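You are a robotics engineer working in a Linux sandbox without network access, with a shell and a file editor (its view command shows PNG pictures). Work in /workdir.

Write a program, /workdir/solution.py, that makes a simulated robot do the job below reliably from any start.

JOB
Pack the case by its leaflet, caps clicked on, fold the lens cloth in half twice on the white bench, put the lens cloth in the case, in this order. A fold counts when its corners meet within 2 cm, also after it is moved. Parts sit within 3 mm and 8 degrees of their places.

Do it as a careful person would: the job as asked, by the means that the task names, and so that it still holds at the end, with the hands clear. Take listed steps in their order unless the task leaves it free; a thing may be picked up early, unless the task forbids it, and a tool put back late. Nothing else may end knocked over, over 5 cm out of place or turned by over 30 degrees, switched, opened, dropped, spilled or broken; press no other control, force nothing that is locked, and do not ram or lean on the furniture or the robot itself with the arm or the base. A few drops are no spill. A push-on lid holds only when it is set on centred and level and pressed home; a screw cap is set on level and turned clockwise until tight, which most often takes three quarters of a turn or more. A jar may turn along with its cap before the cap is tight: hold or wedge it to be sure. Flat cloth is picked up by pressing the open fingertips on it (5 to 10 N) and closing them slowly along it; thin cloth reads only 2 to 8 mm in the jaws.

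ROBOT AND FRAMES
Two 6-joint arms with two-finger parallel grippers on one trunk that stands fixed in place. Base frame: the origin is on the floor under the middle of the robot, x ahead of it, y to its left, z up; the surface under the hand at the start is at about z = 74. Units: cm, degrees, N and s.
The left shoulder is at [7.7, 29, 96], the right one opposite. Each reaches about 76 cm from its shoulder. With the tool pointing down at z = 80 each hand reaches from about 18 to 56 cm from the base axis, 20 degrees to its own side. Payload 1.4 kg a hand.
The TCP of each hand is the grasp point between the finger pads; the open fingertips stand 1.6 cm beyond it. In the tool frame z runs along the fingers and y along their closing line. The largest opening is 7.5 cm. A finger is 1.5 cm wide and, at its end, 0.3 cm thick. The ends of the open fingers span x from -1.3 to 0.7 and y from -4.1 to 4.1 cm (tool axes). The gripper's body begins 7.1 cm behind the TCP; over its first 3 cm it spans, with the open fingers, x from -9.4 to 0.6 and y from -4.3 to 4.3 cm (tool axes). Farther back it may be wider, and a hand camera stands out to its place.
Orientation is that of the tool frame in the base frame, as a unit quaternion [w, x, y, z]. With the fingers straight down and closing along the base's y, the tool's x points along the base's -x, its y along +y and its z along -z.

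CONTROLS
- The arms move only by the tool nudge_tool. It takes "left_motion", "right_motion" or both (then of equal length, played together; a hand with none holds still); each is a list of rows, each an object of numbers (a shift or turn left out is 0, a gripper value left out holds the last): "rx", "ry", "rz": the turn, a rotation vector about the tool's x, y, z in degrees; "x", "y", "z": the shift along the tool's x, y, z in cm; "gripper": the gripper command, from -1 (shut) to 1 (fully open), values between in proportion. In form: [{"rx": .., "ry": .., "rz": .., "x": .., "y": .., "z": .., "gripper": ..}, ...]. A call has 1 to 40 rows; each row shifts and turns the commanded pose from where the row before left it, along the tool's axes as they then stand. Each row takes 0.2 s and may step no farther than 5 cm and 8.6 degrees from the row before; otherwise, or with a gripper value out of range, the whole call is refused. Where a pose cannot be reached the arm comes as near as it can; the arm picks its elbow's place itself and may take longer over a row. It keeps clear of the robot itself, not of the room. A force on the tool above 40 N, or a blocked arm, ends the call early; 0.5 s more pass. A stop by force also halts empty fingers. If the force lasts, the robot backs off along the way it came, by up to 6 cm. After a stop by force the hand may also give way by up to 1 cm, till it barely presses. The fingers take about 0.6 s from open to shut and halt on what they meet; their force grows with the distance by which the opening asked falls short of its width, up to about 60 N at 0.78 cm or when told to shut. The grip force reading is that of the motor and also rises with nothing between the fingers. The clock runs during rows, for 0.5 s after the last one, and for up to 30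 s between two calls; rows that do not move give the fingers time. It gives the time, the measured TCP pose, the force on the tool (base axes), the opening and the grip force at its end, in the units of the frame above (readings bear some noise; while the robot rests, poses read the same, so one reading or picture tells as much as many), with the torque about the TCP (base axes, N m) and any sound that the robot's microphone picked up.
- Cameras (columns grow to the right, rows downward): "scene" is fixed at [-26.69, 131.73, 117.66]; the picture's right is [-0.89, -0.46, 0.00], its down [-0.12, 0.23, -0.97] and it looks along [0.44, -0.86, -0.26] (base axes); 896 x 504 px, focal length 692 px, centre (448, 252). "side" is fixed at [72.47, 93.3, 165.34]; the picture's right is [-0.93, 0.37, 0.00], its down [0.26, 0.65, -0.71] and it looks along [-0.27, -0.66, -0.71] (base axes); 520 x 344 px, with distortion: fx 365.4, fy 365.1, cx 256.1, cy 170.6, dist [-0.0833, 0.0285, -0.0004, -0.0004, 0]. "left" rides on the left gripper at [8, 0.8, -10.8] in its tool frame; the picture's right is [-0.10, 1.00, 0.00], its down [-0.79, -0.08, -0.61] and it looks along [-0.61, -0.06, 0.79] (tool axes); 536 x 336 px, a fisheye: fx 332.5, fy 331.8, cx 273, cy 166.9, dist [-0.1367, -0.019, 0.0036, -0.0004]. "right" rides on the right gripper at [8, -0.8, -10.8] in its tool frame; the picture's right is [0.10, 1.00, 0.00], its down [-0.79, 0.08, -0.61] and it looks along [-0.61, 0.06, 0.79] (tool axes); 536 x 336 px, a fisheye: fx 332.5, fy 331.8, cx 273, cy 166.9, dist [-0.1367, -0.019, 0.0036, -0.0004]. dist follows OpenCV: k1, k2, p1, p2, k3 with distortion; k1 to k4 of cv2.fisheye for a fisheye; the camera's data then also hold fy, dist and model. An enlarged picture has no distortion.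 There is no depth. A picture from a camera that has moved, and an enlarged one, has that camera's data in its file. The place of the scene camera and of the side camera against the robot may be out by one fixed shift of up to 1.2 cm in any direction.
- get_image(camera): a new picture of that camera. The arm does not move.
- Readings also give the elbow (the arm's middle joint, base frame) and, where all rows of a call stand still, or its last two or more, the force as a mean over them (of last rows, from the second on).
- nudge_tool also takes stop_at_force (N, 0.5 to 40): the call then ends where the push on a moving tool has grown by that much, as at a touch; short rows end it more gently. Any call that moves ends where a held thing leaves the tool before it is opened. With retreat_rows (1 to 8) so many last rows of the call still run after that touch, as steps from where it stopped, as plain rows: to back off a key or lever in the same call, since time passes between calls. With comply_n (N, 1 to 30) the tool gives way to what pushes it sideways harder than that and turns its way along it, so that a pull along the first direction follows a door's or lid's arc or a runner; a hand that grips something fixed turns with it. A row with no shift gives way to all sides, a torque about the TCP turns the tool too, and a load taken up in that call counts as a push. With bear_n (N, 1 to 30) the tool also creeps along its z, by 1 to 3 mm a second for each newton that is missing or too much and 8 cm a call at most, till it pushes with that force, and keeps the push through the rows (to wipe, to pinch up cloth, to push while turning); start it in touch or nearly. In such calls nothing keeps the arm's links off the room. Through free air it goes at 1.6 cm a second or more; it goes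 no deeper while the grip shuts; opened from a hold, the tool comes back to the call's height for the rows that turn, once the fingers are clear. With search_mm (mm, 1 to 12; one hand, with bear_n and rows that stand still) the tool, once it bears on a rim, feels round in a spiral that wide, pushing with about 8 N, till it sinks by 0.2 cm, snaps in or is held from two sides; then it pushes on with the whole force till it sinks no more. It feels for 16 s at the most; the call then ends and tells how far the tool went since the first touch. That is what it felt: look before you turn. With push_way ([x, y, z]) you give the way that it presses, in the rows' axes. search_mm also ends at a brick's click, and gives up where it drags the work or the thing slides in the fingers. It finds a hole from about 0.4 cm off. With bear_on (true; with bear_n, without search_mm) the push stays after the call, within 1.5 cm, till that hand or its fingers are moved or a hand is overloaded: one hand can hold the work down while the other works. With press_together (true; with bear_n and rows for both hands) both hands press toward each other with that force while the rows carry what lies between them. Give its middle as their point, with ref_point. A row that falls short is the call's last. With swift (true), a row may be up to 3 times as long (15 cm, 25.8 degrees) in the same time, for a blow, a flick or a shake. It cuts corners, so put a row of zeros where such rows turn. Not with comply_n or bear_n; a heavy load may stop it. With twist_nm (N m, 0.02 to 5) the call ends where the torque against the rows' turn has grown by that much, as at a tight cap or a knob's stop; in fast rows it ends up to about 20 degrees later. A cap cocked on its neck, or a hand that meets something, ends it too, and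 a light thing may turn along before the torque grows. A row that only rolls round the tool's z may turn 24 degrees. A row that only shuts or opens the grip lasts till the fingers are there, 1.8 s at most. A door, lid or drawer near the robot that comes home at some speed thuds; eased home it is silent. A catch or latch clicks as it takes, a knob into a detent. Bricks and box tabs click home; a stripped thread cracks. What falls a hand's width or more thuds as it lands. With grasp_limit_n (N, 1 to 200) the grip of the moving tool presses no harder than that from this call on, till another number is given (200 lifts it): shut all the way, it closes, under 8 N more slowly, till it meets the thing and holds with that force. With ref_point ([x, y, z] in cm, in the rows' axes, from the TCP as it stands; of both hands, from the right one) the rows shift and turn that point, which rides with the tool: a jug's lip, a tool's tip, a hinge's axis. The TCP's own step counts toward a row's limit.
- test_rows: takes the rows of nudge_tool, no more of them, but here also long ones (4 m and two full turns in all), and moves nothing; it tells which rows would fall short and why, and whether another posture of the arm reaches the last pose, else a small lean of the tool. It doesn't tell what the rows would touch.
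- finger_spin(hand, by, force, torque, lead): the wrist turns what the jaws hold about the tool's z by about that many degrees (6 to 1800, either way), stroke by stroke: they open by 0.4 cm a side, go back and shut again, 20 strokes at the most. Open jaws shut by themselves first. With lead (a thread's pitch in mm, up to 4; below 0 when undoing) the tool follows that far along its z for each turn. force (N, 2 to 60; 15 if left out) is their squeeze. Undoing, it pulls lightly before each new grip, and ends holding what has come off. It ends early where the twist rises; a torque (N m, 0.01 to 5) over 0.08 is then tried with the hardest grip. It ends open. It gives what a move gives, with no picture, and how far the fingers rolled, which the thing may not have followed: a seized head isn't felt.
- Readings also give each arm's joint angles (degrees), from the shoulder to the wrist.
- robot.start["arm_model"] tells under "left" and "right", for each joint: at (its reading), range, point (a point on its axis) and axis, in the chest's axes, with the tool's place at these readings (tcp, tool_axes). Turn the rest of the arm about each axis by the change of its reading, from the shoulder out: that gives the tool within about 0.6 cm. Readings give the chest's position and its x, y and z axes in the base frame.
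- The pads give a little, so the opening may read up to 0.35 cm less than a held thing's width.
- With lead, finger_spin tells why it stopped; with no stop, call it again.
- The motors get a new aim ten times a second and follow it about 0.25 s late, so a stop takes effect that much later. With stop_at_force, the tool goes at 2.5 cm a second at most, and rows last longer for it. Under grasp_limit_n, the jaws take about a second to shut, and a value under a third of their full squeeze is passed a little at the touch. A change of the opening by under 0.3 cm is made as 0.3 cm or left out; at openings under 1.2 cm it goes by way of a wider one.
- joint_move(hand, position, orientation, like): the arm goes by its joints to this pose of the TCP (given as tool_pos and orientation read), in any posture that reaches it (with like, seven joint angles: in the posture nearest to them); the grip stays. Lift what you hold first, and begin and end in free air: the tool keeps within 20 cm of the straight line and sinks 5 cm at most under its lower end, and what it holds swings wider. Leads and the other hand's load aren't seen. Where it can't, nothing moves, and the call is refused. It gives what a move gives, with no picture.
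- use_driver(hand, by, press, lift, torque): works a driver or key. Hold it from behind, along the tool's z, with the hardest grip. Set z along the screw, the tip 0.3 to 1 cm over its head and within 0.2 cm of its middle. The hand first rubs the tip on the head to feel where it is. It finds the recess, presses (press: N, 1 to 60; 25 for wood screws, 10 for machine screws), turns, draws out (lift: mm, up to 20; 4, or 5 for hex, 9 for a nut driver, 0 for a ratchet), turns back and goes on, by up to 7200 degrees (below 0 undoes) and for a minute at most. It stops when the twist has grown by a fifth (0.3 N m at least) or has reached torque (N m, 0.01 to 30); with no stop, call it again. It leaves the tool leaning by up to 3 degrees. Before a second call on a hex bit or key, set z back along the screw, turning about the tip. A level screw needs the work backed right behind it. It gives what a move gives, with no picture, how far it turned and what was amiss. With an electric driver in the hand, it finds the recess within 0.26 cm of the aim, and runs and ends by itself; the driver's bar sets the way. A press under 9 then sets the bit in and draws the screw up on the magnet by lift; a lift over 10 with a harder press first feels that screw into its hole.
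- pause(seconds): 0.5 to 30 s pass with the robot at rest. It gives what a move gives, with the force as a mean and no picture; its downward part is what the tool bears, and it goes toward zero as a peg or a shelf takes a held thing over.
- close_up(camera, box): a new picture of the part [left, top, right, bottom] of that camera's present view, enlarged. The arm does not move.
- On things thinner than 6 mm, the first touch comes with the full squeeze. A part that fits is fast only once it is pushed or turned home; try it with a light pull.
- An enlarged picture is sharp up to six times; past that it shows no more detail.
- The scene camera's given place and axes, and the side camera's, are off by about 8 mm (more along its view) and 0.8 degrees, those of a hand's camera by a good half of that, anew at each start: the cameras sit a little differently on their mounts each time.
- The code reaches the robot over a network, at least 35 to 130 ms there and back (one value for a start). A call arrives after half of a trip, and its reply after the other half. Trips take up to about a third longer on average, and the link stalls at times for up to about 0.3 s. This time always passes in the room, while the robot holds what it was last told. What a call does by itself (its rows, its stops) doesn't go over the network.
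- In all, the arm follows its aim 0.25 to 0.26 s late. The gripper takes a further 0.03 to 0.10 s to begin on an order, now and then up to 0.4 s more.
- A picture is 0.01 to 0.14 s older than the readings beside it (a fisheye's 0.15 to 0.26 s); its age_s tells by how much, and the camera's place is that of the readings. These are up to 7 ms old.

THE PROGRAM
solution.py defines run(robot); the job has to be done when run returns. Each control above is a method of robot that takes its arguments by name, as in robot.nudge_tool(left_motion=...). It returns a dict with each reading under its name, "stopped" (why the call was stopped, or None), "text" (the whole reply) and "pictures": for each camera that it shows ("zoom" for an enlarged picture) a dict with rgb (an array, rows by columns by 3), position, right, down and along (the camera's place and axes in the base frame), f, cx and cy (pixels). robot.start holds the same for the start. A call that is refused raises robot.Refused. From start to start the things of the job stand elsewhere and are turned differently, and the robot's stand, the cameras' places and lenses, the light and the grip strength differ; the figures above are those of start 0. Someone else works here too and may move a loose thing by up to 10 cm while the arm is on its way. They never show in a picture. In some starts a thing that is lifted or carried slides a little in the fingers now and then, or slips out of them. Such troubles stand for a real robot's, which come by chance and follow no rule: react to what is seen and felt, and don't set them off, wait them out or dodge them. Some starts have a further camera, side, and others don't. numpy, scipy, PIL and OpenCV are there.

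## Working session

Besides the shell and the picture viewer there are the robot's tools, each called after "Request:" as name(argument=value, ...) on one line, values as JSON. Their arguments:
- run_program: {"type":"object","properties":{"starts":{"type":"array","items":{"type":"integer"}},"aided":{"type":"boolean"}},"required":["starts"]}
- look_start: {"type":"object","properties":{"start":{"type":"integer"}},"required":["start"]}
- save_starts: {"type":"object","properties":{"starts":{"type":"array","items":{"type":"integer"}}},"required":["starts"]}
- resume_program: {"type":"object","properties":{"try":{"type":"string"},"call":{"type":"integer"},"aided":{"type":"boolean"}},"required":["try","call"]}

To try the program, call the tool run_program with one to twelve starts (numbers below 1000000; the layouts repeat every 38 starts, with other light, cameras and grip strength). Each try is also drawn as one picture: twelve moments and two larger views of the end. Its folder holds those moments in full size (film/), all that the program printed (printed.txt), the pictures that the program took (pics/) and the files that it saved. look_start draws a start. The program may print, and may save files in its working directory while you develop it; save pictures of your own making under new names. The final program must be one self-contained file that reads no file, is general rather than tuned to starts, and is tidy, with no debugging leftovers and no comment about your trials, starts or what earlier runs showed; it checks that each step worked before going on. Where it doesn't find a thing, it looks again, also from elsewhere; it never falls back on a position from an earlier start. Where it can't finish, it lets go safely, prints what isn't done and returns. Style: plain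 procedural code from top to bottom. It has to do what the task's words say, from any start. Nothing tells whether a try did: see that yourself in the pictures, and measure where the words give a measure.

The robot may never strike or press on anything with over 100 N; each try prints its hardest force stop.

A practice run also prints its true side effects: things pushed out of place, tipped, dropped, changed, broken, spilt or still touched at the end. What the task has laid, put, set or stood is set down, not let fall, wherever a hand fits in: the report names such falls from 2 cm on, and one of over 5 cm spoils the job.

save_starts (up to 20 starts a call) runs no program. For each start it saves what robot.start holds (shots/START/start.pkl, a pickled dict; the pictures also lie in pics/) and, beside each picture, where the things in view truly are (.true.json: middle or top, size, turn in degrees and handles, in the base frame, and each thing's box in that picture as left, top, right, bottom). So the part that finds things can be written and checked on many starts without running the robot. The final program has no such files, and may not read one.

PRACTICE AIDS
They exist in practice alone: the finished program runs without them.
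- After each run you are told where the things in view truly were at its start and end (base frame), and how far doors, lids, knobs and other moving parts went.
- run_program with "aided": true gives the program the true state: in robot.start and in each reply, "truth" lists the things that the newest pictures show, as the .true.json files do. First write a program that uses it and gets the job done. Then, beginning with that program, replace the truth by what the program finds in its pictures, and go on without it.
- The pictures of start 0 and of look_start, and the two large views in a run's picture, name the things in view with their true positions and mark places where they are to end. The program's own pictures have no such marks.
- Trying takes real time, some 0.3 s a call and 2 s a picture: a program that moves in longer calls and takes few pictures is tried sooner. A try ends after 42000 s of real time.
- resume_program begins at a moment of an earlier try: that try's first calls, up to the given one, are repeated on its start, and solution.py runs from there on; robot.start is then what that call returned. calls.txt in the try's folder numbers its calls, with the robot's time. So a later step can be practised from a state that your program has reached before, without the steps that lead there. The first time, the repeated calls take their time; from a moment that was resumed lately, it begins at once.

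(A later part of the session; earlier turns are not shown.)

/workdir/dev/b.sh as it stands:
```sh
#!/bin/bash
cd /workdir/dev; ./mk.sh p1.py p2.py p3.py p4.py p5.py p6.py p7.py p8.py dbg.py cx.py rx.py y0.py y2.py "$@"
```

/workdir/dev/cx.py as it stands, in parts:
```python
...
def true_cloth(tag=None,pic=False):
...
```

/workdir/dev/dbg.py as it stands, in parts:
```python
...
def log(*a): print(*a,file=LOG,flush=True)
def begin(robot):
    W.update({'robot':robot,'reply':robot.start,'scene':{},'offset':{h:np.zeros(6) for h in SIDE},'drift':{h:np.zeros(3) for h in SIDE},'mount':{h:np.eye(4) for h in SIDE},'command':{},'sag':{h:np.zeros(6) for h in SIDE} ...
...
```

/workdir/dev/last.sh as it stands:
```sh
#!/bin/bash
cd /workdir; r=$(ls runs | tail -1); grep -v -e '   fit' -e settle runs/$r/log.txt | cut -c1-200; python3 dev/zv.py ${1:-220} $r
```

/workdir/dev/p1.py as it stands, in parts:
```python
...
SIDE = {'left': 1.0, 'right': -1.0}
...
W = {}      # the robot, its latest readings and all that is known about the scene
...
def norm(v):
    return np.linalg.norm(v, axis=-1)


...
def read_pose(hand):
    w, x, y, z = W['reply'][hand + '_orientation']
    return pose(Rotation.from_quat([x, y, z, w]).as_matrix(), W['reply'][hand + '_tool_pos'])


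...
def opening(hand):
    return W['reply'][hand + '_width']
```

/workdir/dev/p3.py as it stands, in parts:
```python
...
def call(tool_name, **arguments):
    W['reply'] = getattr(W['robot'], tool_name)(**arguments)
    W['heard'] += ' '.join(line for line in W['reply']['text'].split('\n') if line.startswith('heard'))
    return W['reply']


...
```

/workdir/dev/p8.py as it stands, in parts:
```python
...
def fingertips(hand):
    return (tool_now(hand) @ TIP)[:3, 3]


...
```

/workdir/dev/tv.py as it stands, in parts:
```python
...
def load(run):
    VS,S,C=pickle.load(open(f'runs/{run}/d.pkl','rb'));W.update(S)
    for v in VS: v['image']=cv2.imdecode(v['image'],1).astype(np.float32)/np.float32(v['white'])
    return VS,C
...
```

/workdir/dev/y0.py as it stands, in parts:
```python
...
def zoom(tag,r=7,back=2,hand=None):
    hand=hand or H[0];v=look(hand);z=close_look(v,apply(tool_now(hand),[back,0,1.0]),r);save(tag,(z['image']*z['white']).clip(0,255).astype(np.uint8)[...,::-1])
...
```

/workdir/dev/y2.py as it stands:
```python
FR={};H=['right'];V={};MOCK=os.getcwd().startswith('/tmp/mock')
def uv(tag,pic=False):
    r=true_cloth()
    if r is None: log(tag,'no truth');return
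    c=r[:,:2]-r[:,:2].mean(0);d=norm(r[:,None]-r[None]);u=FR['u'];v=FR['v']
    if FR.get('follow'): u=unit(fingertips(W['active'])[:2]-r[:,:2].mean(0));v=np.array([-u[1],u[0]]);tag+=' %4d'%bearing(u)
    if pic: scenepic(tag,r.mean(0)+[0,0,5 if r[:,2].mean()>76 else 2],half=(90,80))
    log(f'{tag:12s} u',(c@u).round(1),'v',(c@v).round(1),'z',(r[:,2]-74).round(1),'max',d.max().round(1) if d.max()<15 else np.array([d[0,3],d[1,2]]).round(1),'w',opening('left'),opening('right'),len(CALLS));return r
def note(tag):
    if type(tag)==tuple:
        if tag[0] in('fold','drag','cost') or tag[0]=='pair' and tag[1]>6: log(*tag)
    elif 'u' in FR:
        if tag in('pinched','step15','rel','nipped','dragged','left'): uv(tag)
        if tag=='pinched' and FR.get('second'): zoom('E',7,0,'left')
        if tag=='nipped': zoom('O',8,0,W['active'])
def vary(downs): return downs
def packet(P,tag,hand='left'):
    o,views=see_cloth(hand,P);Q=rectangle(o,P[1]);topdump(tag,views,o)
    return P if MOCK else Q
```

```bash
cd /workdir; for s in 23 14 8 11 5 4 30; do echo "== $s"; grep -v -e '   fit' -e settle -e '^cost' -e '^flat' -e '^  File' -e '^    ' -e Traceback runs/054_start$s/log.txt | cut -c1-170; grep -e leans -e hang runs/054_start$s/log.txt | tr '\n' ' '; echo; done | grep -v -e '^step1 ' -e '^$' -e '^FLAT' -e 'rect'
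```

```text
== 23
aim right [60.25  9.94] [33.3  18.05] None [-0.26 -0.  ]
aim left [66.45 36.9 ] [39.98 44.64] 0.6023531461908861 [0.18 0.6 ]
fold [45.25 13.23] 0 1 [ 0. 35.  0.] [ 0. 15.  0.]
pinched      u [  8.3  15.5  -8.4 -15.4] v [ 17.  -10.2 -17.   10.2] z [0.1 0.1 0.1 0.1] max [24.7 24.9] w 0.19 0.17 56
step15       u [-4.   5.   3.8 -4.7] v [ 13.6 -13.  -13.6  13. ] z [2.9 1.7 1.4 3.7] max [1.2 1.2] w 0.19 0.17 57
   hang [-11.8 -13.  -13.3 -11. ]
   leans [ 0. 25. 15.] [-0. 25. 45.] least gap 6.2
rel          u [-14.5  13.7  14.5 -13.6] v [-0.5  0.8  0.6 -0.8] z [0.2 0.1 0.1 0.1] max [1.  0.8] w 3.57 3.61 65
STRIP call 72 (array([45.22, 18.99]), 87.81835174560547, 14.070383071899414, 28.674076080322266)
aim right [31.77 26.17] [61.18 25.03] None [1.25 0.  ]
aim left [31.69 26.1 ] [59.58 25.43] -0.6115452586235504 [ 0.41 -0.61]
fold [40.38 16.  ] 90 -1 [ 0. 35.  0.] [ 0. 25.  0.]
pinched      u [ 12.7 -11.9 -12.3  11.7] v [-1.9  1.2  1.3 -0.7] z [0.1 0.2 0.1 0.1] max [1.5 0.4] w 0.17 0.17 87
step15       u [ 3.1 -1.1 -1.1 -0.9] v [-2.   0.4  0.8  0.7] z [2.6 4.4 3.2 3.4] max 5.2 w 0.17 0.17 90
   hang [-12.1 -10.3 -11.5 -11.3]
   leans [ 0. 35. 29.] [ -0.  35. -30.] least gap 9.3
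rel          u [ 0.8 -1.2  0.2  0. ] v [-1.6  0.2  0.2  1.2] z [0.3 0.1 0.1 0.2] max 2.9 w 3.57 3.34 98
PACKET call 103 (array([45.92, 14.95]), 177.45519256591797, 13.813647270202637, 14.141100883483887)
   hang [-11.8 -13.  -13.3 -11. ]    leans [ 0. 25. 15.] [-0. 25. 45.] least gap 6.2    hang [-12.1 -10.3 -11.5 -11.3]    leans [ 0. 35. 29.] [ -0.  35. -30.] least gap 9.3 
== 14
aim right None [36.61 10.63] None [-1.1  0. ]
aim left [64.81 36.62] [37.33 38.91] 0.46106579422105054 [0.35 0.46]
fold [48.75 15.1 ] 0 1 [ 0. 45.  0.] [ 0. 15.  0.]
pinched      u [ 11.6  13.3 -11.8 -13. ] v [ 15.  -13.2 -15.   13.2] z [0.1 0.1 0.1 0.1] max [24.7 25.2] w 0.19 0.17 67
step15       u [ 0.5  0.  -0.4 -0.2] v [ 14.9 -13.1 -14.9  13.2] z [2.7 0.4 3.3 3.1] max [1.9 3.4] w 0.19 0.15 68
   hang [-12.1 -14.4 -11.5 -11.7]
   leans [ 0. 25. 15.] [ 0. 35. 45.] least gap 6.5
rel          u [-15.   13.1  15.  -13.1] v [-0.7  2.1 -0.6 -0.8] z [0.1 0.1 0.1 0.1] max [1.9 3.3] w 3.59 3.55 76
STRIP call 83 (array([48.5 , 21.26]), 87.29936981201172, 14.886194229125977, 29.075605392456055)
aim right [36.38 27.12] None None [ 2.41 -0.  ]
aim left [35.91 30.01] [62.88 27.5 ] 0.23012990227591806 [0.8  0.23]
fold [39.78 18.  ] 90 -1 [-12.  35.   0.] [ 0. 25.  0.]
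<run_path>.Trouble: the hands did not get the cloth
   hang [-12.1 -14.4 -11.5 -11.7]    leans [ 0. 25. 15.] [ 0. 35. 45.] least gap 6.5 
== 8
aim right None [30.48 17.13] None [-0.73 -0.  ]
aim left [59.67 42.09] [32.26 45.11] 0.9435689506509723 [0.01 0.94]
fold [45.5  17.17] 0 1 [ 0. 45.  0.] [ 0. 15.  0.]
pinched      u [ 10.5  13.   -9.3 -14. ] v [ 15.8 -12.2 -15.6  12.1] z [0.1 0.1 0.1 0.1] max [24.8 22.6] w 0.16 0.16 72
step15       u [-0.1  0.6  0.8 -1.4] v [ 15.2 -12.8 -15.2  12.6] z [2.8 2.3 5.9 2.8] max [2.9 4.3] w 0.16 0.16 73
   hang [-12.1 -12.6  -9.  -12.1]
   leans [ 0. 24. 15.] [-0. 36. 45.] least gap 5.6
rel          u [-15.5  12.7  15.4 -12.5] v [ 0.8  1.2 -2.8  0.6] z [0.1 0.1 0.1 0.1] max [3.  4.8] w 3.57 3.55 81
STRIP call 90 (array([44.88, 22.75]), 90.0, 14.0, 29.75)
aim right [33.18 29.18] [60.92 28.8 ] None [2.42 0.  ]
aim left [32.4  30.03] [59.43 30.  ] -0.4903280018342531 [ 1.29 -0.49]
fold [34.36 22.  ] 90 -1 [-12.  45.   0.] [ 0. 25.  0.]
<run_path>.Trouble: the hands did not get the cloth
   hang [-12.1 -12.6  -9.  -12.1]    leans [ 0. 24. 15.] [-0. 36. 45.] least gap 5.6 
== 11
aim right [62.19  4.7 ] [34.52 10.81] 0.3678775100082603 [0.36 0.37]
aim left [66.8  31.48] [39.83 37.36] 0.2708491634026572 [0.27 0.27]
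fold [46.75  7.28] 0 1 [ 0. 35.  0.] [ 0. 15.  0.]
pinched      u [  9.7  14.8  -9.9 -14.6] v [ 16.3 -11.4 -16.4  11.4] z [0.1 0.1 0.1 0.1] max [24.8 25.2] w 0.19 0.19 55
step15       u [-0.6  2.4  2.3 -4.2] v [ 14.3 -13.6 -14.   13.2] z [3.6 2.6 2.2 4.6] max [3.9 0.6] w 0.19 0.15 56
   hang [-11.9 -12.9 -13.3 -10.9]
   leans [-0. 34. 15.] [-0. 35. 45.] least gap 5.9
rel          u [-14.3  13.8  14.3 -13.8] v [-0.4  0.5  0.7 -0.8] z [0.2 0.2 0.1 0.1] max [0.6 0.5] w 3.56 3.53 64
STRIP call 71 (array([46.74, 13.14]), 87.77603912353516, 14.350456237792969, 28.20651626586914)
aim right [33.23 21.07] [62.3  19.43] 0.8351792675264893 [1.   0.84]
aim left [33.88 20.52] [61.49 19.06] -0.5465515386225468 [ 0.94 -0.55]
fold [32. 10.] 90 -1 [ 0. 25.  0.] [ 0. 25.  0.]
pinched      u [ 12.5 -12.1 -12.6  12.1] v [-0.4  0.1  0.7 -0.3] z [0.2 0.2 0.1 0.1] max [0.4 0.8] w 0.19 0.15 87
step15       u [ 2.2 -2.2 -1.4  1.6] v [ 0.9  0.2 -0.2 -1. ] z [4.5 4.5 3.1 3.4] max 4.5 w 0.19 0.15 90
   hang [-10.6 -10.6 -12.  -11.7]
   leans [-0. 35. 29.] [  1.  34. -30.] least gap 7.9
rel          u [-0.4 -0.4  0.4  0.3] v [ 0.8 -0.5  0.  -0.4] z [0.4 0.1 0.2 0.3] max 1.4 w 3.56 3.56 98
PACKET call 107 (array([36.92,  9.11]), 182.33730602264404, 14.421249389648438, 14.309098243713379)
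   hang [-11.9 -12.9 -13.3 -10.9]    leans [-0. 34. 15.] [-0. 35. 45.] least gap 5.9    hang [-10.6 -10.6 -12.  -11.7]    leans [-0. 35. 29.] [  1.  34. -30.] least gap 7.9 
== 5
aim right [56.82 11.1 ] [28.57 10.78] None [-0.09  0.  ]
aim left [55.26 38.5 ] [27.58 37.69] 0.8379014274730502 [0.68 0.84]
fold [46.5 15.3] 0 1 [ 0. 25.  0.] [ 0. 15.  0.]
pinched      u [ 12.9  11.8 -12.9 -11.7] v [ 13.8 -14.4 -13.8  14.4] z [0.1 0.1 0.1 0.1] max [24.6 24.7] w 0.17 0.18 67
step15       u [ 0.2  0.2 -0.1 -0.3] v [ 14.1 -14.  -14.   14. ] z [2.9 1.9 1.5 3.7] max [0.9 0.5] w 0.17 0.18 68
   hang [-11.9 -12.9 -13.3 -11.1]
   leans [ 0. 25. 15.] [ 0. 25. 45.] least gap 5.3
rel          u [-14.3  13.9  14.2 -13.9] v [ 0.1 -0.   0.2 -0.2] z [0.2 0.2 0.1 0.1] max [0.5 0.4] w 3.58 3.58 76
STRIP call 85 (array([46.5 , 21.25]), 90.0, 13.999998092651367, 27.999996185302734)
aim right [32.5  28.39] [61.6  28.57] None [0.8 0. ]
aim left [32.82 28.  ] [60.45 28.23] -0.8924454782451126 [ 0.38 -0.89]
fold [33.8 20. ] 90 -1 [-12.  35.   0.] [ 0. 25.  0.]
pinched      u [ 12.6 -12.1 -12.6  12.1] v [ 0.  -0.6  0.2  0.4] z [0.2 0.2 0.1 0.1] max [0.6 0.9] w 0.17 0.18 103
step15       u [ 1.4 -1.4 -1.4  1.5] v [-0.7 -0.1  0.8  0. ] z [3.3 3.4 3.2 3.5] max 3.2 w 0.17 0.17 106
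   hang [-12.1 -12.  -12.2 -11.9]
   leans [-0. 35. 29.] [ -0.  36. -30.] least gap 9.3
rel          u [ 0.4 -0.3  0.  -0.1] v [ 0.1 -0.5  0.1  0.1] z [0.4 0.1 0.2 0.3] max 1.0 w 3.58 3.58 114
PACKET call 123 (array([37.99, 18.2 ]), 173.41805267333984, 13.694286346435547, 14.143231391906738)
   hang [-11.9 -12.9 -13.3 -11.1]    leans [ 0. 25. 15.] [ 0. 25. 45.] least gap 5.3    hang [-12.1 -12.  -12.2 -11.9]    leans [-0. 35. 29.] [ -0.  36. -30.] least gap 9.3 
== 4
aim right [60.72 11.96] [32.16 13.29] 0.5087710059783781 [0.04 0.51]
aim left [59.93 38.59] [32.42 39.96] 0.6918187609403774 [0.3  0.69]
fold [45.75  9.11] 0 1 [ 0. 35.  0.] [ 0. 15.  0.]
pinched      u [ 10.8  13.  -11.6 -12.1] v [ 15.  -13.  -15.   12.9] z [0.1 0.1 0.1 0.1] max [23.  24.7] w 0.16 0.16 58
step15       u [ 2.5  0.3 -0.8 -1.9] v [ 14.7 -13.2 -14.4  13. ] z [4.9 2.8 2.5 5.2] max [4.7 1.7] w 0.16 0.16 59
   hang [-10.5 -12.6 -12.9 -10.2]
   leans [ 0. 34. 15.] [-0. 34. 45.] least gap 6.1
rel          u [-14.8  13.3  14.7 -13.3] v [-0.8  0.8  0.9 -0.9] z [0.1 0.2 0.1 0.1] max [1.5 1.4] w 3.56 3.6 67
STRIP call 76 (array([46.49, 15.09]), 90.63659358024597, 13.91855239868164, 28.631534576416016)
aim right [32.3  22.46] [61.93 20.19] 0.6190366994177909 [0.95 0.62]
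aim left [32.22 21.87] [60.71 20.54] -0.8253321363134739 [ 0.29 -0.83]
fold [30.89 10.  ] 90 -1 [ 0. 35.  0.] [ 0. 25.  0.]
<run_path>.Trouble: the hands did not get the cloth
   hang [-10.5 -12.6 -12.9 -10.2]    leans [ 0. 34. 15.] [-0. 34. 45.] least gap 6.1 
== 30
aim right [64.82  7.51] [37.86 -1.44] None [-0.67  0.  ]
aim left [53.95 32.99] [27.82 24.11] 0.4066646089730262 [0.37 0.41]
fold [46.75  7.05] 0 1 [-12.  35.   0.] [0. 5. 0.]
pinched      u [ 16.4   6.5 -16.4  -6.5] v [  8.9 -17.4  -9.   17.4] z [0.1 0.1 0.1 0.1] max [24.4 24.4] w 0.17 0.17 57
step15       u [ 5.  -3.6 -3.9  2.5] v [ 13.1 -13.5 -13.3  13.8] z [2.9 2.1 2.  4. ] max [2.8 0.4] w 0.17 0.17 58
   hang [-12.2 -13.  -13.1 -11.1]
   leans [-0. 34. 15.] [-0. 35. 44.] least gap 6.5
rel          u [-14.2  13.8  14.3 -13.9] v [-0.7  0.3  0.7 -0.2] z [0.2 0.2 0.1 0.1] max [0.6 0.6] w 3.57 3.57 67
STRIP call 72 (array([46.38, 12.87]), 88.91908264160156, 14.270955085754395, 28.075101852416992)
aim right [32.63 20.83] [61.85 19.54] 0.960336108401883 [0.97 0.96]
aim left [33.01 20.15] [60.17 19.49] -0.9325279622256386 [ 0.33 -0.93]
fold [30.03  8.  ] 90 -1 [ 0. 25.  0.] [ 0. 25.  0.]
pinched      u [ 11.7 -11.8 -12.3  12.3] v [-0.3 -0.1  0.2  0.4] z [0.2 0.2 0.1 0.1] max [0.9 0.6] w 0.14 0.2 87
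step15       u [ 3.6 -2.2 -1.5  0.2] v [-1.3 -0.5  0.3  1.5] z [4.4 3.7 3.5 3.9] max 5.9 w 0.14 0.2 90
   hang [-10.9 -11.6 -11.8 -11.4]
   leans [-0. 35. 29.] [ -1.  35. -31.] least gap 8.3
rel          u [ 0.5 -1.   0.2  0.2] v [-1.8 -0.   0.2  1.6] z [0.4 0.1 0.1 0.2] max 3.4 w 3.33 3.6 98
PACKET call 103 (array([35.02,  6.5 ]), 178.69805145263672, 14.132585525512695, 14.819907188415527)
   hang [-12.2 -13.  -13.1 -11.1]    leans [-0. 34. 15.] [-0. 35. 44.] least gap 6.5    hang [-10.9 -11.6 -11.8 -11.4]    leans [-0. 35. 29.] [ -1.  35. -31.] least gap 8.3 
```

```bash
cd /workdir/dev; cat zv.py; cat tv.py; python3 - <<'E'
from tv import *
for s in (14,8,4):
    VS,C=load('054_start%d'%s);c=[x for x in C if x][-1];print(s,c['left_width'],c['right_width'],c['left_tool_pos'],c['right_tool_pos'])
E
cd /workdir; python3 - <<'E'
import cv2,glob,numpy as np
ims=[]
for s in (23,30,11,5):
    f=glob.glob(f'runs/054_start{s}/z*_E.png')[0];im=cv2.imread(f);im=cv2.resize(im,(520,int(520*im.shape[0]/im.shape[1])));cv2.putText(im,str(s),(5,25),0,.8,(0,0,255),2);ims.append(im)
h=min(i.shape[0] for i in ims);ims=[i[:h] for i in ims]
cv2.imwrite('v/a.png',np.vstack([np.hstack(ims[:2]),np.hstack(ims[2:])]))
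E
```

```text
"""python3 dev/zv.py H pattern... : rows of z*.png, one or more per run"""
import sys,glob,cv2,numpy as np
H=int(sys.argv[1]);rows=[]
for pat in sys.argv[2:]:
    run,_,sel=pat.partition(':');fs=sorted(glob.glob(f'/workdir/runs/{run}/z*.png'));fs=[fs[int(i)] for i in sel.split(',')] if sel else fs
    rows.append([])
    for f in fs:
        im=cv2.imread(f);im=cv2.resize(im,None,fx=H/im.shape[0],fy=H/im.shape[0],interpolation=cv2.INTER_AREA)
        cv2.putText(im,f.split('/')[-1][:-4],(3,12),0,.45,(0,0,255),1)
        if sum(i.shape[1] for i in rows[-1])+im.shape[1]>1900: rows.append([])
        rows[-1].append(im)
w=max(sum(i.shape[1] for i in r) for r in rows if r)
cv2.imwrite('/workdir/v/a.png',np.vstack([np.pad(np.hstack(r),((0,0),(0,w-sum(i.shape[1] for i in r)),(0,0))) for r in rows if r]))
"""rectified views: python3 dev/tv.py run cx,cy half n0:n1 [z]"""
import sys,os,pickle;os.chdir('/workdir')
exec(''.join(open(f'dev/p{i}.py').read() for i in range(1,9)))
np.set_printoptions(precision=2,suppress=True,linewidth=200)
def load(run):
    VS,S,C=pickle.load(open(f'runs/{run}/d.pkl','rb'));W.update(S)
    for v in VS: v['image']=cv2.imdecode(v['image'],1).astype(np.float32)/np.float32(v['white'])
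    return VS,C
def rect_view(v,c,half,z=74.2,s=10):
    xs=c[0]+np.arange(half[0],-half[0],-1/s);ys=c[1]+np.arange(half[1],-half[1],-1/s);P=grid_points(xs,ys,z);px=project(v,P)
    im=(sample(v['image'],px)*in_picture(v,px)[:,None]).reshape(len(xs),len(ys),3);im=np.ascontiguousarray((im[...,::-1]*200).clip(0,255).astype(np.uint8))
    def at(p): return (int((c[1]+half[1]-p[1])*s),int((c[0]+half[0]-p[0])*s))
    for k in range(-40,80,5):
        cv2.line(im,at((k,c[1]+half[1])),at((k,c[1]+half[1]-.6)),(0,0,255));cv2.line(im,at((c[0]+half[0],k)),at((c[0]+half[0]-.6,k)),(0,0,255))
    cv2.drawMarker(im,at((v['tool']@TIP)[:2,3]),(255,0,0),0,10);cv2.putText(im,f"{v['hand']} {v['n']}",(4,22),0,.45,(0,0,255))
    return im
if __name__=='__main__':
    ims=[]
    for a in sys.argv[1:]:
        run,c,ns=a.split(':');VS,C=load(run);c=np.array(eval(c));n0,n1=eval(ns)
        for v in VS:
            if n0<=v['n']<=n1 and v['dist'] is not None: ims.append(rect_view(v,c,(18,12)));print(v['n'],v['hand'],v['camera'][:3,3],(v['tool']@TIP)[:3,3])
    cv2.imwrite('v/a.png',np.hstack(ims))
14 0.0 0.15 [48.87, 27.81, 75.88] [49.83, 15.03, 76.59]
8 0.0 0.16 [45.87, 29.66, 75.57] [47.25, 16.9, 75.75]
4 0.0 0.16 [46.62, 22.36, 75.97] [47.55, 11.09, 77.17]
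```

View /workdir/v/a.png

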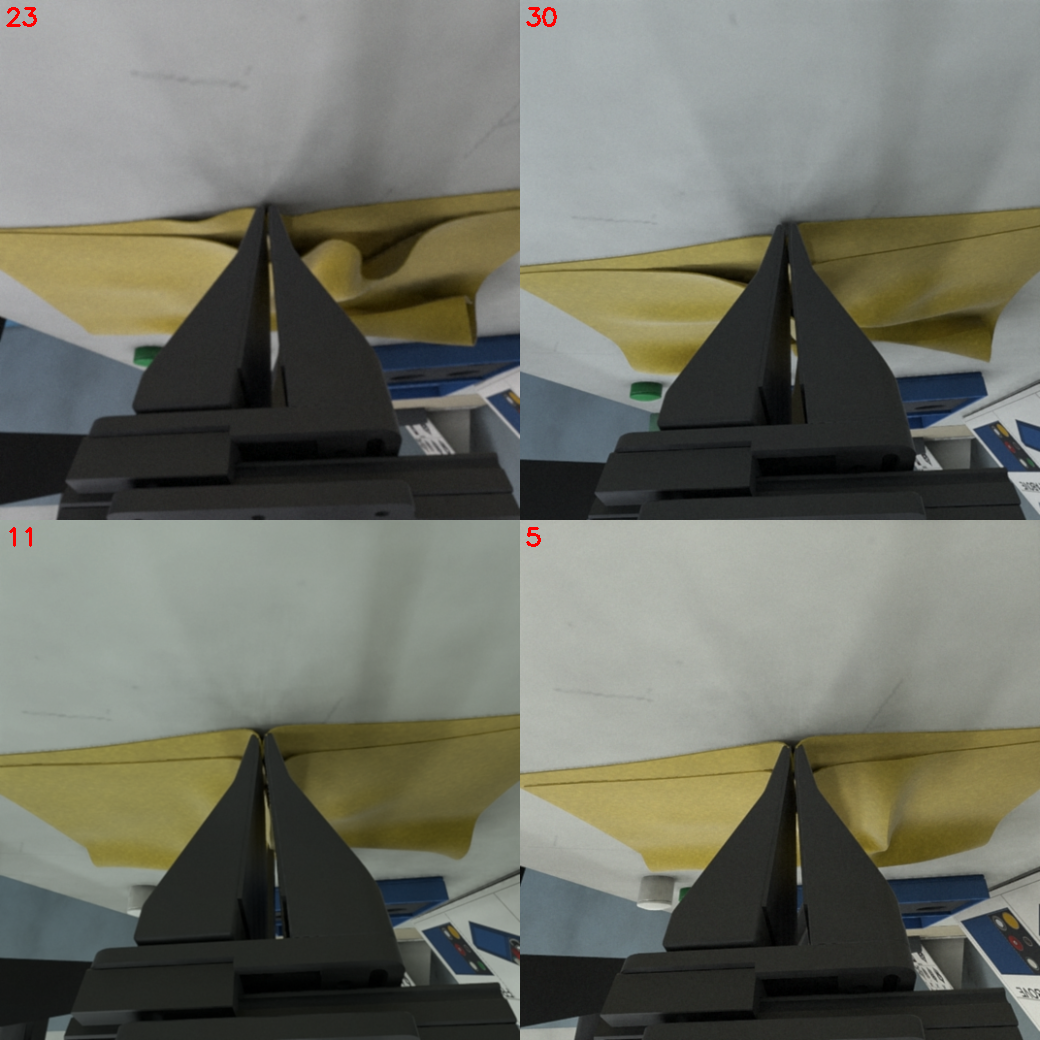

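```bash
cd /workdir; for s in runs/048_start* runs/044_start*; do echo $s $(grep -m1 '^pinched' $s/log.txt | sed 's/.*max//') '|' $(grep -m1 '^step15' $s/log.txt | sed 's/.* z //;s/max.*//') '|' $(grep -m1 '^rel' $s/log.txt | sed 's/.*max//;s/ w .*//'); done; cd dev; grep -n "def look" -A32 p4.py | head -70; grep -n "def press" -A22 p6.py
```

```text
runs/048_start11 [24.9 25. ] w 0.19 0.19 64 | [3.3 2.6 2.2 4.4] | [1.6 0.1]
runs/048_start14 [24.5 24.8] w 0.17 0.17 88 | [4.2 2.7 2.7 1.8] | [2.7 1.7]
runs/048_start23 [24.7 24.8] w 0.19 0.19 67 | [3. 1.9 1.6 3.6] | [1.9 0.5]
runs/048_start30 [24.7 24.4] w 0.17 0.17 73 | [3. 2.6 2.4 3.8] | [1.2 0.3]
runs/048_start4 [25. 25.] w 0.16 0.16 76 | [2.9 2.1 1.8 3.7] | [1.7 0.5]
runs/048_start5 [27. 26.4] w 1.94 1.94 86 | [0.1 0.1 0.1 0.1] | [27.2 26.7]
runs/048_start61 [25. 24.8] w 0.19 0.19 64 | [2.8 2. 1.7 3.5] | [2. 0.3]
runs/048_start8 [24.7 24.9] w 0.16 0.18 91 | [2.6 2.2 1.8 3.5] | [2.4 0.3]
runs/044_start11 | |
runs/044_start3 [24.7 24.8] w 0.18 0.18 598 | [3. 2. 1.7 3.8] | [2. 0.3]
runs/044_start4 | |
runs/044_start7 [24.6 25.2] w 0.19 0.17 481 | [3. 2.6 2.4 4. ] | [1.2 0.1]
runs/044_start9 [24.7 24.2] w 0.17 0.17 485 | [2.7 3. 2.7 3.3] | [1.4 0.4]
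9:def look(hand):
10-    view = make_view(hand, W['robot'].get_image(camera=hand)['pictures'][hand])
11-    W['last view'][hand] = view
12-    return view
13-
14-
15-def close_look(view, middle, radius):
16-    """An enlarged picture of a ball around the middle, taken from where the view was taken."""
17-    h, w = view['image'].shape[:2]
18-    half = min(view['f'][0] * radius / norm(middle - view['camera'][:3, 3]), h / 2 - 1)
19-    u, v = np.clip(project(view, middle), half, [w - half, h - half])
20-    box = [int(u - half), int(v - half), int(u + half), int(v + half)]
21-    return make_view(view['hand'], W['robot'].close_up(camera=view['hand'], box=box)['pictures']['zoom'], view['white'])
22-
23-
24-def usable(view, pixels):
25-    """Which pixels show the room rather than the hand."""
26-    if 'free' not in view:
27-        h, w = view['image'].shape[:2]
28-        grid = np.mgrid[1:h + 2:3, 1:w + 2:3][::-1].transpose(1, 2, 0).astype(float)
29-        view['free'] = ~hidden_by_hand(view, rays(view, grid))
30-    cell = np.clip(pixels // 3, 0, np.array(view['free'].shape[::-1]) - 1).astype(int)
31-    return in_picture(view, pixels) & view['free'][cell[..., 1], cell[..., 0]]
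32-
33-
34-def grid_points(xs, ys, z=BENCH):
35-    x, y = np.meshgrid(xs, ys, indexing='ij')
36-    return np.stack([x.ravel(), y.ravel(), np.full(x.size, z)], 1)
37-
38-
39-def search_case(view):
40-    """The place and turn at which the bay, the foam and the bench around them match best."""
41-    bay = grid_points(np.linspace(-8, 8, 4), np.linspace(-14, 1, 4), CASE_FLOOR)
105:def press(hand, grip, force):
106-    """Pushes the frame grip straight down with the force: each joint leads by its share of the load."""
107-    now = tool_now(hand)
108-    lever = np.degrees(jacobian(hand, joints_for(hand, now), shift(*(now @ grip)[:3, 3]))[2]) / 100
109-    lead = -force * lever / STIFFNESS
110-    start, end = joints_for(hand, W['command'][hand]), read_joints(hand) + W['sag'][hand] + lead + SLACK * np.tanh(lead)
111-    return send({hand: [start + (end - start) * k for k in (.34, .67, 1, 1)]})
112-
113-
114-def insert(hand, name, grip, yaw):
115-    """Sets the held part into its pocket or onto its neck. Gives the grip and the goal as last seen."""
116-    entry = CAP[name][2] - CAP[name][1] if name in CAP else FOAM_TOP - CASE_FLOOR
117-    over = height_of(CAP[name][0]) - CAP[name][1] if name in CAP else entry
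118-    travel(hand, shift(z=over + 1.2) @ upright(goal_of(name), yaw) @ inv(grip), load=(name, apply(grip, part_points(name))))
119-    for aside in ((0, 0), (0, 0), (.25, 0), (-.25, 0), (0, .25), (0, -.25), (.45, 0), (-.45, 0)):
120-        for rise in (entry + .45, entry + .3):
121-            grip, goal = see_held(hand, name, grip, goal_of)
122-            goal = upright(goal, yaw) @ shift(*aside)
123-            if rise_over(hand, grip, goal) > rise + .5:
124-                settle(hand, shift(z=over + .7) @ goal, grip, (.2, .2, .5, 2, 2, 6), 3)
125-                glide(hand, shift(z=rise) @ goal @ inv(grip), .5)
126-            settle(hand, shift(z=rise) @ goal, grip, (.07, .07, .2, 1.5, 1.5, 6))
127-        glide(hand, shift(z=-.3) @ goal @ inv(grip), .3)
```

```bash
cd /workdir; sed -n 45,66p runs/054_start4/calls.txt | cut -c1-150; cd dev; cat > x27.py <<'E'
def note(tag): pass
def run(robot):
    try:
        resume0=W.update;begin(robot);_,S,_=pickle.load(open('/workdir/runs/054_start4/d.pkl','rb'));W.update(S)
        for h in SIDE: W['command'][h]=read_pose(h)
        def g(tag):
            c=true_cloth();log(tag,c[:,:2].round(1).tolist(),norm(c[0]-c[3]).round(1),norm(c[1]-c[2]).round(1),fingertips('left'),opening('left'),W['reply']['left_wrist_force']);zoom(tag,5,0,'left')
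        g('a')
        for w in (3.3,2.6,1.9,1.2,0):
            r={'gripper':2*w/7.5-1};call('nudge_tool',left_motion=[r,r],right_motion=[r,r]);g('w%.1f'%w)
    except Exception: log(traceback.format_exc());print('FAILED',traceback.format_exc()[-100:])
E
./b.sh x27.py
```

```text
45 104.8 s nudge_tool
46 111.8 s nudge_tool
47 111.9 s get_image
48 116.0 s nudge_tool
49 116.1 s get_image
50 117.8 s nudge_tool
51 119.2 s nudge_tool
52 120.6 s nudge_tool
53 122.2 s nudge_tool
54 123.0 s nudge_tool
55 124.2 s nudge_tool
56 125.6 s nudge_tool
57 128.8 s nudge_tool
58 130.3 s nudge_tool
59 131.7 s nudge_tool
60 131.7 s get_image
61 134.8 s nudge_tool
62 134.9 s get_image
63 142.3 s nudge_tool
64 144.0 s nudge_tool
65 145.4 s nudge_tool
66 147.2 s nudge_tool
```

Request:
resume_program(try="054_start4", call=56, aided=true)

```text
start 4: the program ran to its end; ended at 139 s after 23 calls; force stops 0; side effects: ck cloth is still touched; picture: runs/055_start4/film.png
truly, at the start (base frame, cm): polish tin middle [31.2, -34.3, 75.6], turned -82.0 degrees; eye loupe middle [37.9, -22.4, 75.8], turned -93.0 degrees; lens brush middle [37.7, -28.2, 77.8], turned 51.0 degrees; dust blower middle [34.0, -43.2, 78.6], turned 106.0 degrees; swab tube middle [38.0, -8.8, 77.5], turned -84.0 degrees; lens cleaner middle [29.7, -26.4, 78.1], turned -116.0 degrees; cleaner cap middle [36.3, -3.0, 75.3], turned 171.0 degrees; swab cap middle [28.4, -4.0, 74.7], turned -64.0 degrees; polish cap middle [29.4, -19.3, 74.6], turned -78.0 degrees; lens cloth middle [47.6, 25.7, 74.0], its own corners [[33.2, 40.5, 74.1], [32.8, 12.4, 74.1], [61.1, 11.4, 74.1], [61.6, 39.5, 74.1]], 100% lying open; white bench top [59.0, -1.5, 74.0], turned -90.0 degrees; case top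 [53.0, -25.9, 74.5], turned -90.0 degrees; blue case middle [53.0, -19.5, 75.2], turned -90.0 degrees
truly, at the end (base frame, cm): polish tin middle [31.2, -34.3, 75.6], turned -82.0 degrees; eye loupe middle [37.9, -22.4, 75.8], turned -93.0 degrees; lens brush middle [37.7, -28.2, 77.8], turned 51.0 degrees; dust blower middle [34.0, -43.2, 78.6], turned 106.0 degrees; swab tube middle [38.0, -8.8, 77.5], turned -84.0 degrees; lens cleaner middle [29.7, -26.4, 78.1], turned -116.0 degrees; cleaner cap middle [36.3, -3.0, 75.3], turned 171.0 degrees; swab cap middle [28.4, -4.0, 74.7], turned -64.0 degrees; polish cap middle [29.4, -19.3, 74.6], turned -78.0 degrees; lens cloth middle [47.5, 25.8, 74.1], its own corners [[35.1, 40.7, 74.1], [34.6, 12.5, 74.1], [59.5, 11.7, 74.1], [59.6, 39.8, 74.1]], 92% lying open; white bench top [59.0, -1.5, 74.0], turned -90.0 degrees; case top [53.0, -25.9, 74.5], turned -90.0 degrees; blue case middle [53.0, -19.5, 75.2], turned -90.0 degrees; lamp hood middle [47.5, 78.0, 76.8], turned -90.0 degrees; leaflet middle [78.7, -11.6, 87.3], turned -82.0 degrees; spot lens middle [37.5, 81.5, 74.5], turned -90.0 degrees
```

```bash
cd /workdir; dev/last.sh 420
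```

```text
a [[33.2, 40.5], [32.9, 12.3], [61.1, 11.4], [61.6, 39.6]] 28.4 28.2 [46.26 37.91 73.52] 3.96 [1.9, 0.9, 8.3]
w3.3 [[33.4, 40.5], [33.1, 12.3], [60.5, 11.2], [61.4, 39.4]] 28.0 27.4 [46.05 37.93 73.51] 3.28 [-1.9, 0.1, 10.7]
w2.6 [[33.7, 40.5], [33.4, 12.3], [60.0, 11.2], [61.0, 39.4]] 27.3 26.6 [45.98 37.94 73.48] 2.6 [0.1, 0.1, 9.9]
w1.9 [[34.1, 40.5], [33.8, 12.4], [59.7, 11.4], [60.7, 39.5]] 26.6 25.9 [45.89 37.85 73.47] 1.92 [0.1, 0.4, 9.1]
w1.2 [[34.5, 40.6], [34.3, 12.4], [59.5, 11.5], [60.2, 39.6]] 25.7 25.2 [45.94 37.85 73.47] 1.16 [0.6, 0.3, 8.2]
w0.0 [[35.1, 40.7], [34.6, 12.5], [59.5, 11.7], [59.6, 39.8]] 24.5 24.9 [45.98 37.82 73.49] 0.24 [0.2, 0.0, 9.9]
```

View /workdir/v/a.png

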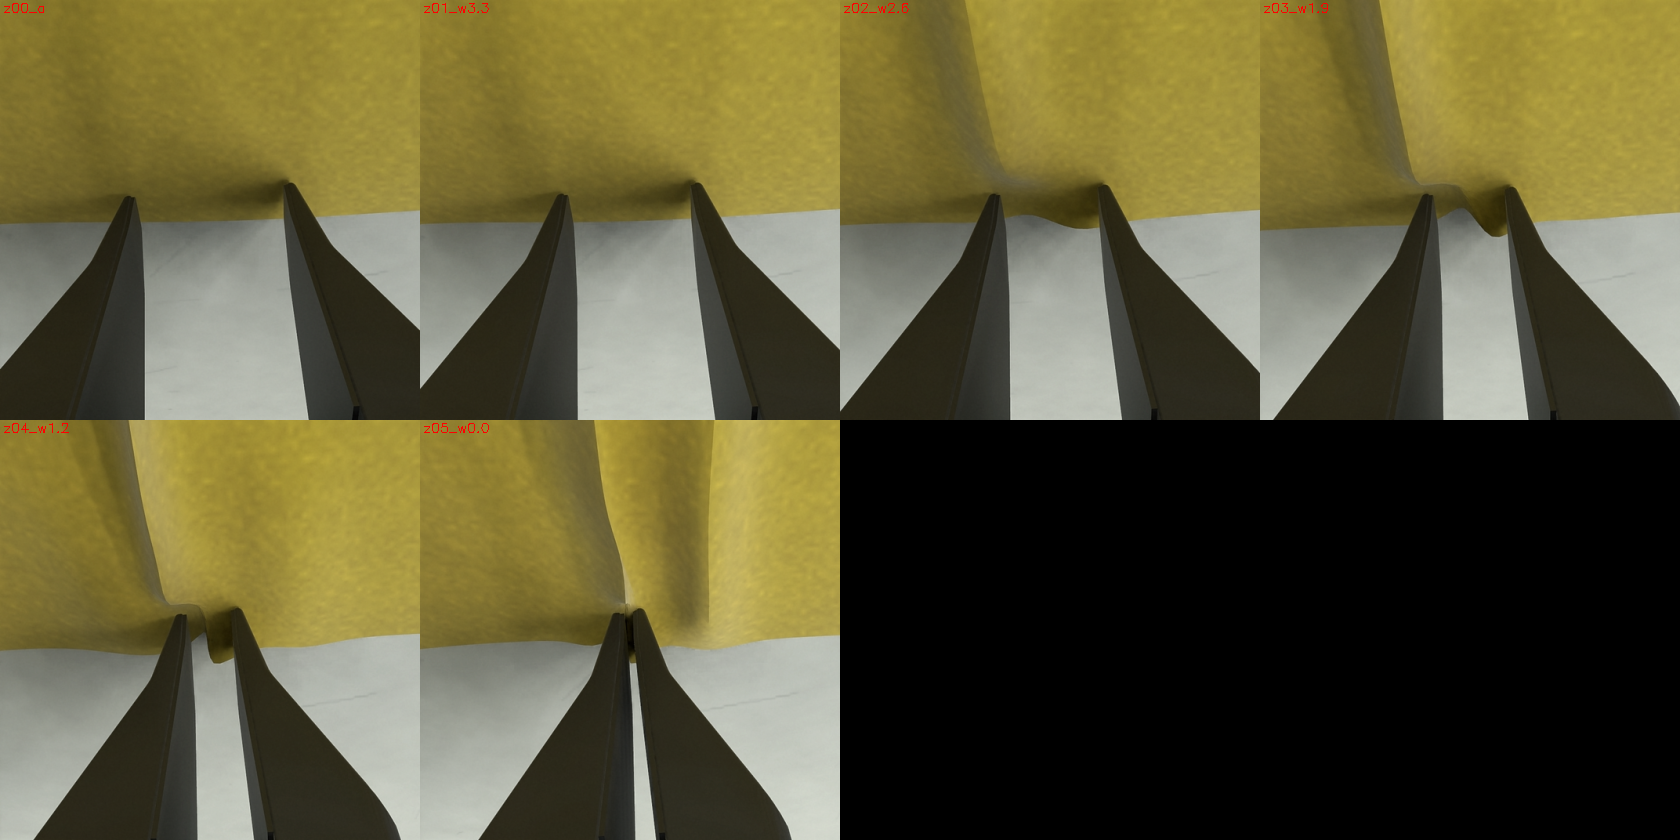

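```bash
cd /workdir/dev; grep -n "def best_view" -A62 p4.py; grep -n "^def " p2.py; grep -n "def make_view" -A22 p2.py;  grep -n "def in_picture" -A8 p2.py
```

```text
184:def best_view(hands, targets, need):
185-    """The hand and pose that show most of what is still needed at the target points, and what they show of each."""
186-    best, middle = (0, None, None, None), np.average(targets, axis=0, weights=need + 1e-6)
187-    spots = [np.r_[middle[:2] + (x, y), z] for x in (-20, -10, 0, 10) for y in range(-30, 31, 10) for z in (92, 100)]
188-    poses = np.array([tool(p, yaw, pitch) for p in spots for yaw in range(-90, 91, 30) for pitch in (-35, -20, -5, 10)])
189-    for hand in hands:
190-        view = W['open view'][hand]
191-        fine = poses[(joint_room(hand, poses) > 4) & (poses[:, 1, 3] * SIDE[hand] > -22)]
192-        cloud = placed_points(fine, hand_points(FULL_OPEN)[::3])
193-        fine = fine[(cloud[..., 2] > floor_under(cloud, 3) + 3).all(1)]
194-        if len(fine):
195-            local = np.einsum('nji,nkj->nki', fine[:, :3, :3], targets - fine[:, None, :3, 3])
196-            sight = (fine @ inv(view['tool']) @ view['camera'])[:, None, :3, 3] - targets
197-            worth = (usable(view, project(view, apply(view['tool'], local))) * np.minimum(1, 33 / norm(sight)) ** 2
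198-                     * np.minimum(1, unit(sight)[..., 2] / .75) ** 2)
199-            i = (worth @ need).argmax()
200-            best = max(best, (worth[i] @ need, hand, fine[i], worth[i]), key=lambda entry: entry[0])
201-    if best[1] is None:
202-        raise Trouble('no hand can look at the place')
203-    return best[1:]
204-
205-
206-def use(hand):
207-    """Gets the other hand out of the way."""
208-    if W['active'] not in (None, hand):
209-        park(W['active'])
210-    W['active'] = hand
211-
212-
213-def survey():
214-    """Looks over the bench, calibrates both arms on the case and finds the parts."""
215-    sightings, views = [], []
216-
217-    def sight(hand, T):
218-        travel(hand, T, FULL_OPEN)
219-        view = W['open view'][hand] = look(hand)
220-        views.append(view)
221-        seen = see_case(view)
222-        if seen:
223-            W['scene'].setdefault('case', pose(rot([0, 0, np.degrees(seen[0][1, 0])]), [*seen[0][:2, 3], BENCH]))
224-            sightings.append((view, inv(view['camera']) @ seen[0], seen[1]))
225-            calibrate(sightings, [])
226-        return seen
227-
228-    for hand in SIDE:
229-        anchor(hand, tool([28, 20 * SIDE[hand], 101]))
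230-    park('left')
231-    for hand in ('right', 'left'):
232-        use(hand)
233-        s = SIDE[hand]
234-        for y, yaw in ((-22, 0), (-5, 30), (-38, -10)):
235-            if 'case' not in W['scene']:
236-                sight(hand, tool([31, y, 97], yaw, 3))
237-        if 'case' not in W['scene']:
238-            raise Trouble('the case is not in sight')
239-        case = W['scene']['case']
240-        for x, y, yaw, pitch in (((-18, -8, 15, 12), (-11, 9, 45, 20), (-10, 9, -20, 20), (-15, 6, 20, 33)) if s < 0 else
241-                                 ((-20, 22, -30, 12), (-12, 15, -70, 20), (-12, 15, -5, 20), (-15, 15, -30, 33))):
242-            for T in (case @ tool([x - back, y, 14.5], yaw, pitch) for back in (0, 4, 8)):
243-                if joint_room(hand, T) > 3 and route(hand, tool_now(hand), T, FULL_OPEN):
244-                    sight(hand, T)
245-                    break
246-        targets = apply(case, grid_points(np.arange(-31, 9, 3), np.arange(-40, 41, 4), 2))
3:def make_view(hand, picture, white=None):
21:def place_view(view):
27:def lens(view, angle):
35:def project(view, points):
41:def rays(view, pixels):
48:def in_picture(view, pixels):
54:def sample(image, pixels):
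62:def likeness(seen, colour, spread=.09):
71:def hit_convex(origin, directions, planes):
79:def box_planes(low, high):
83:def hit_case(origin, directions):
99:def bands(name):
106:def band_colours(name):
110:def hit_part(name, origin, directions):
125:def hidden_by_hand(view, directions, distance=np.inf):
137:def expect(view, pixels, scene):
152:def line_points(a, b, spacing):
159:def ring_points(x, y, z, r, spacing):
164:def model_edges(name, eye):
187:def measure_edges(view, name, scene, reach):
227:def fit(views, name, guess, spread, reaches):
3:def make_view(hand, picture, white=None):
4-    """A hand camera's picture in bench-white units, with its optics and the arm's state."""
5-    rgb = picture['rgb'].astype(np.float32)
6-    if white is None:
7-        top = rgb.max(2)
8-        pale = (rgb.min(2) > .6 * top) & (top > 40)
9-        white = np.median(rgb[pale & (top >= np.percentile(top[pale], 60))], 0) if pale.any() else np.full(3, 160.)
10-    axes = Rotation.from_matrix(np.array([picture['right'], picture['down'], picture['along']]).T).as_matrix()
11-    view = {'hand': hand, 'image': rgb / np.float32(white), 'white': white, 'q': read_joints(hand),
12-            'steer': steering(hand, read_joints(hand)), 'opening': opening(hand),
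13-            'given': inv(read_pose(hand)) @ pose(axes, picture['position']),
14-            'f': np.array([picture['f'], picture.get('fy', picture['f'])]),
15-            'centre': np.array([picture['cx'], picture['cy']]),
16-            'dist': picture['dist'] if picture.get('model') == 'fisheye' else None}
17-    place_view(view)
18-    return view
19-
20-
21-def place_view(view):
22-    """Sets the view's tool and camera pose by the present calibration."""
23-    view['tool'] = forward(view['hand'], view['q'] + joint_error(view['hand'], view['steer']))
24-    view['camera'] = view['tool'] @ W['mount'][view['hand']] @ view['given']
25-
48:def in_picture(view, pixels):
49-    h, w = view['image'].shape[:2]
50-    ok = (pixels[..., 0] > 3) & (pixels[..., 0] < w - 4) & (pixels[..., 1] > 3) & (pixels[..., 1] < h - 4)
51-    return ok if view['dist'] is None else ok & (norm((pixels - view['centre']) / view['f']) < .83)
52-
53-
54-def sample(image, pixels):
55-    """The image's values at an array of pixels of any shape."""
56-    flat = pixels.reshape(-1, 2).astype(np.float32)
```

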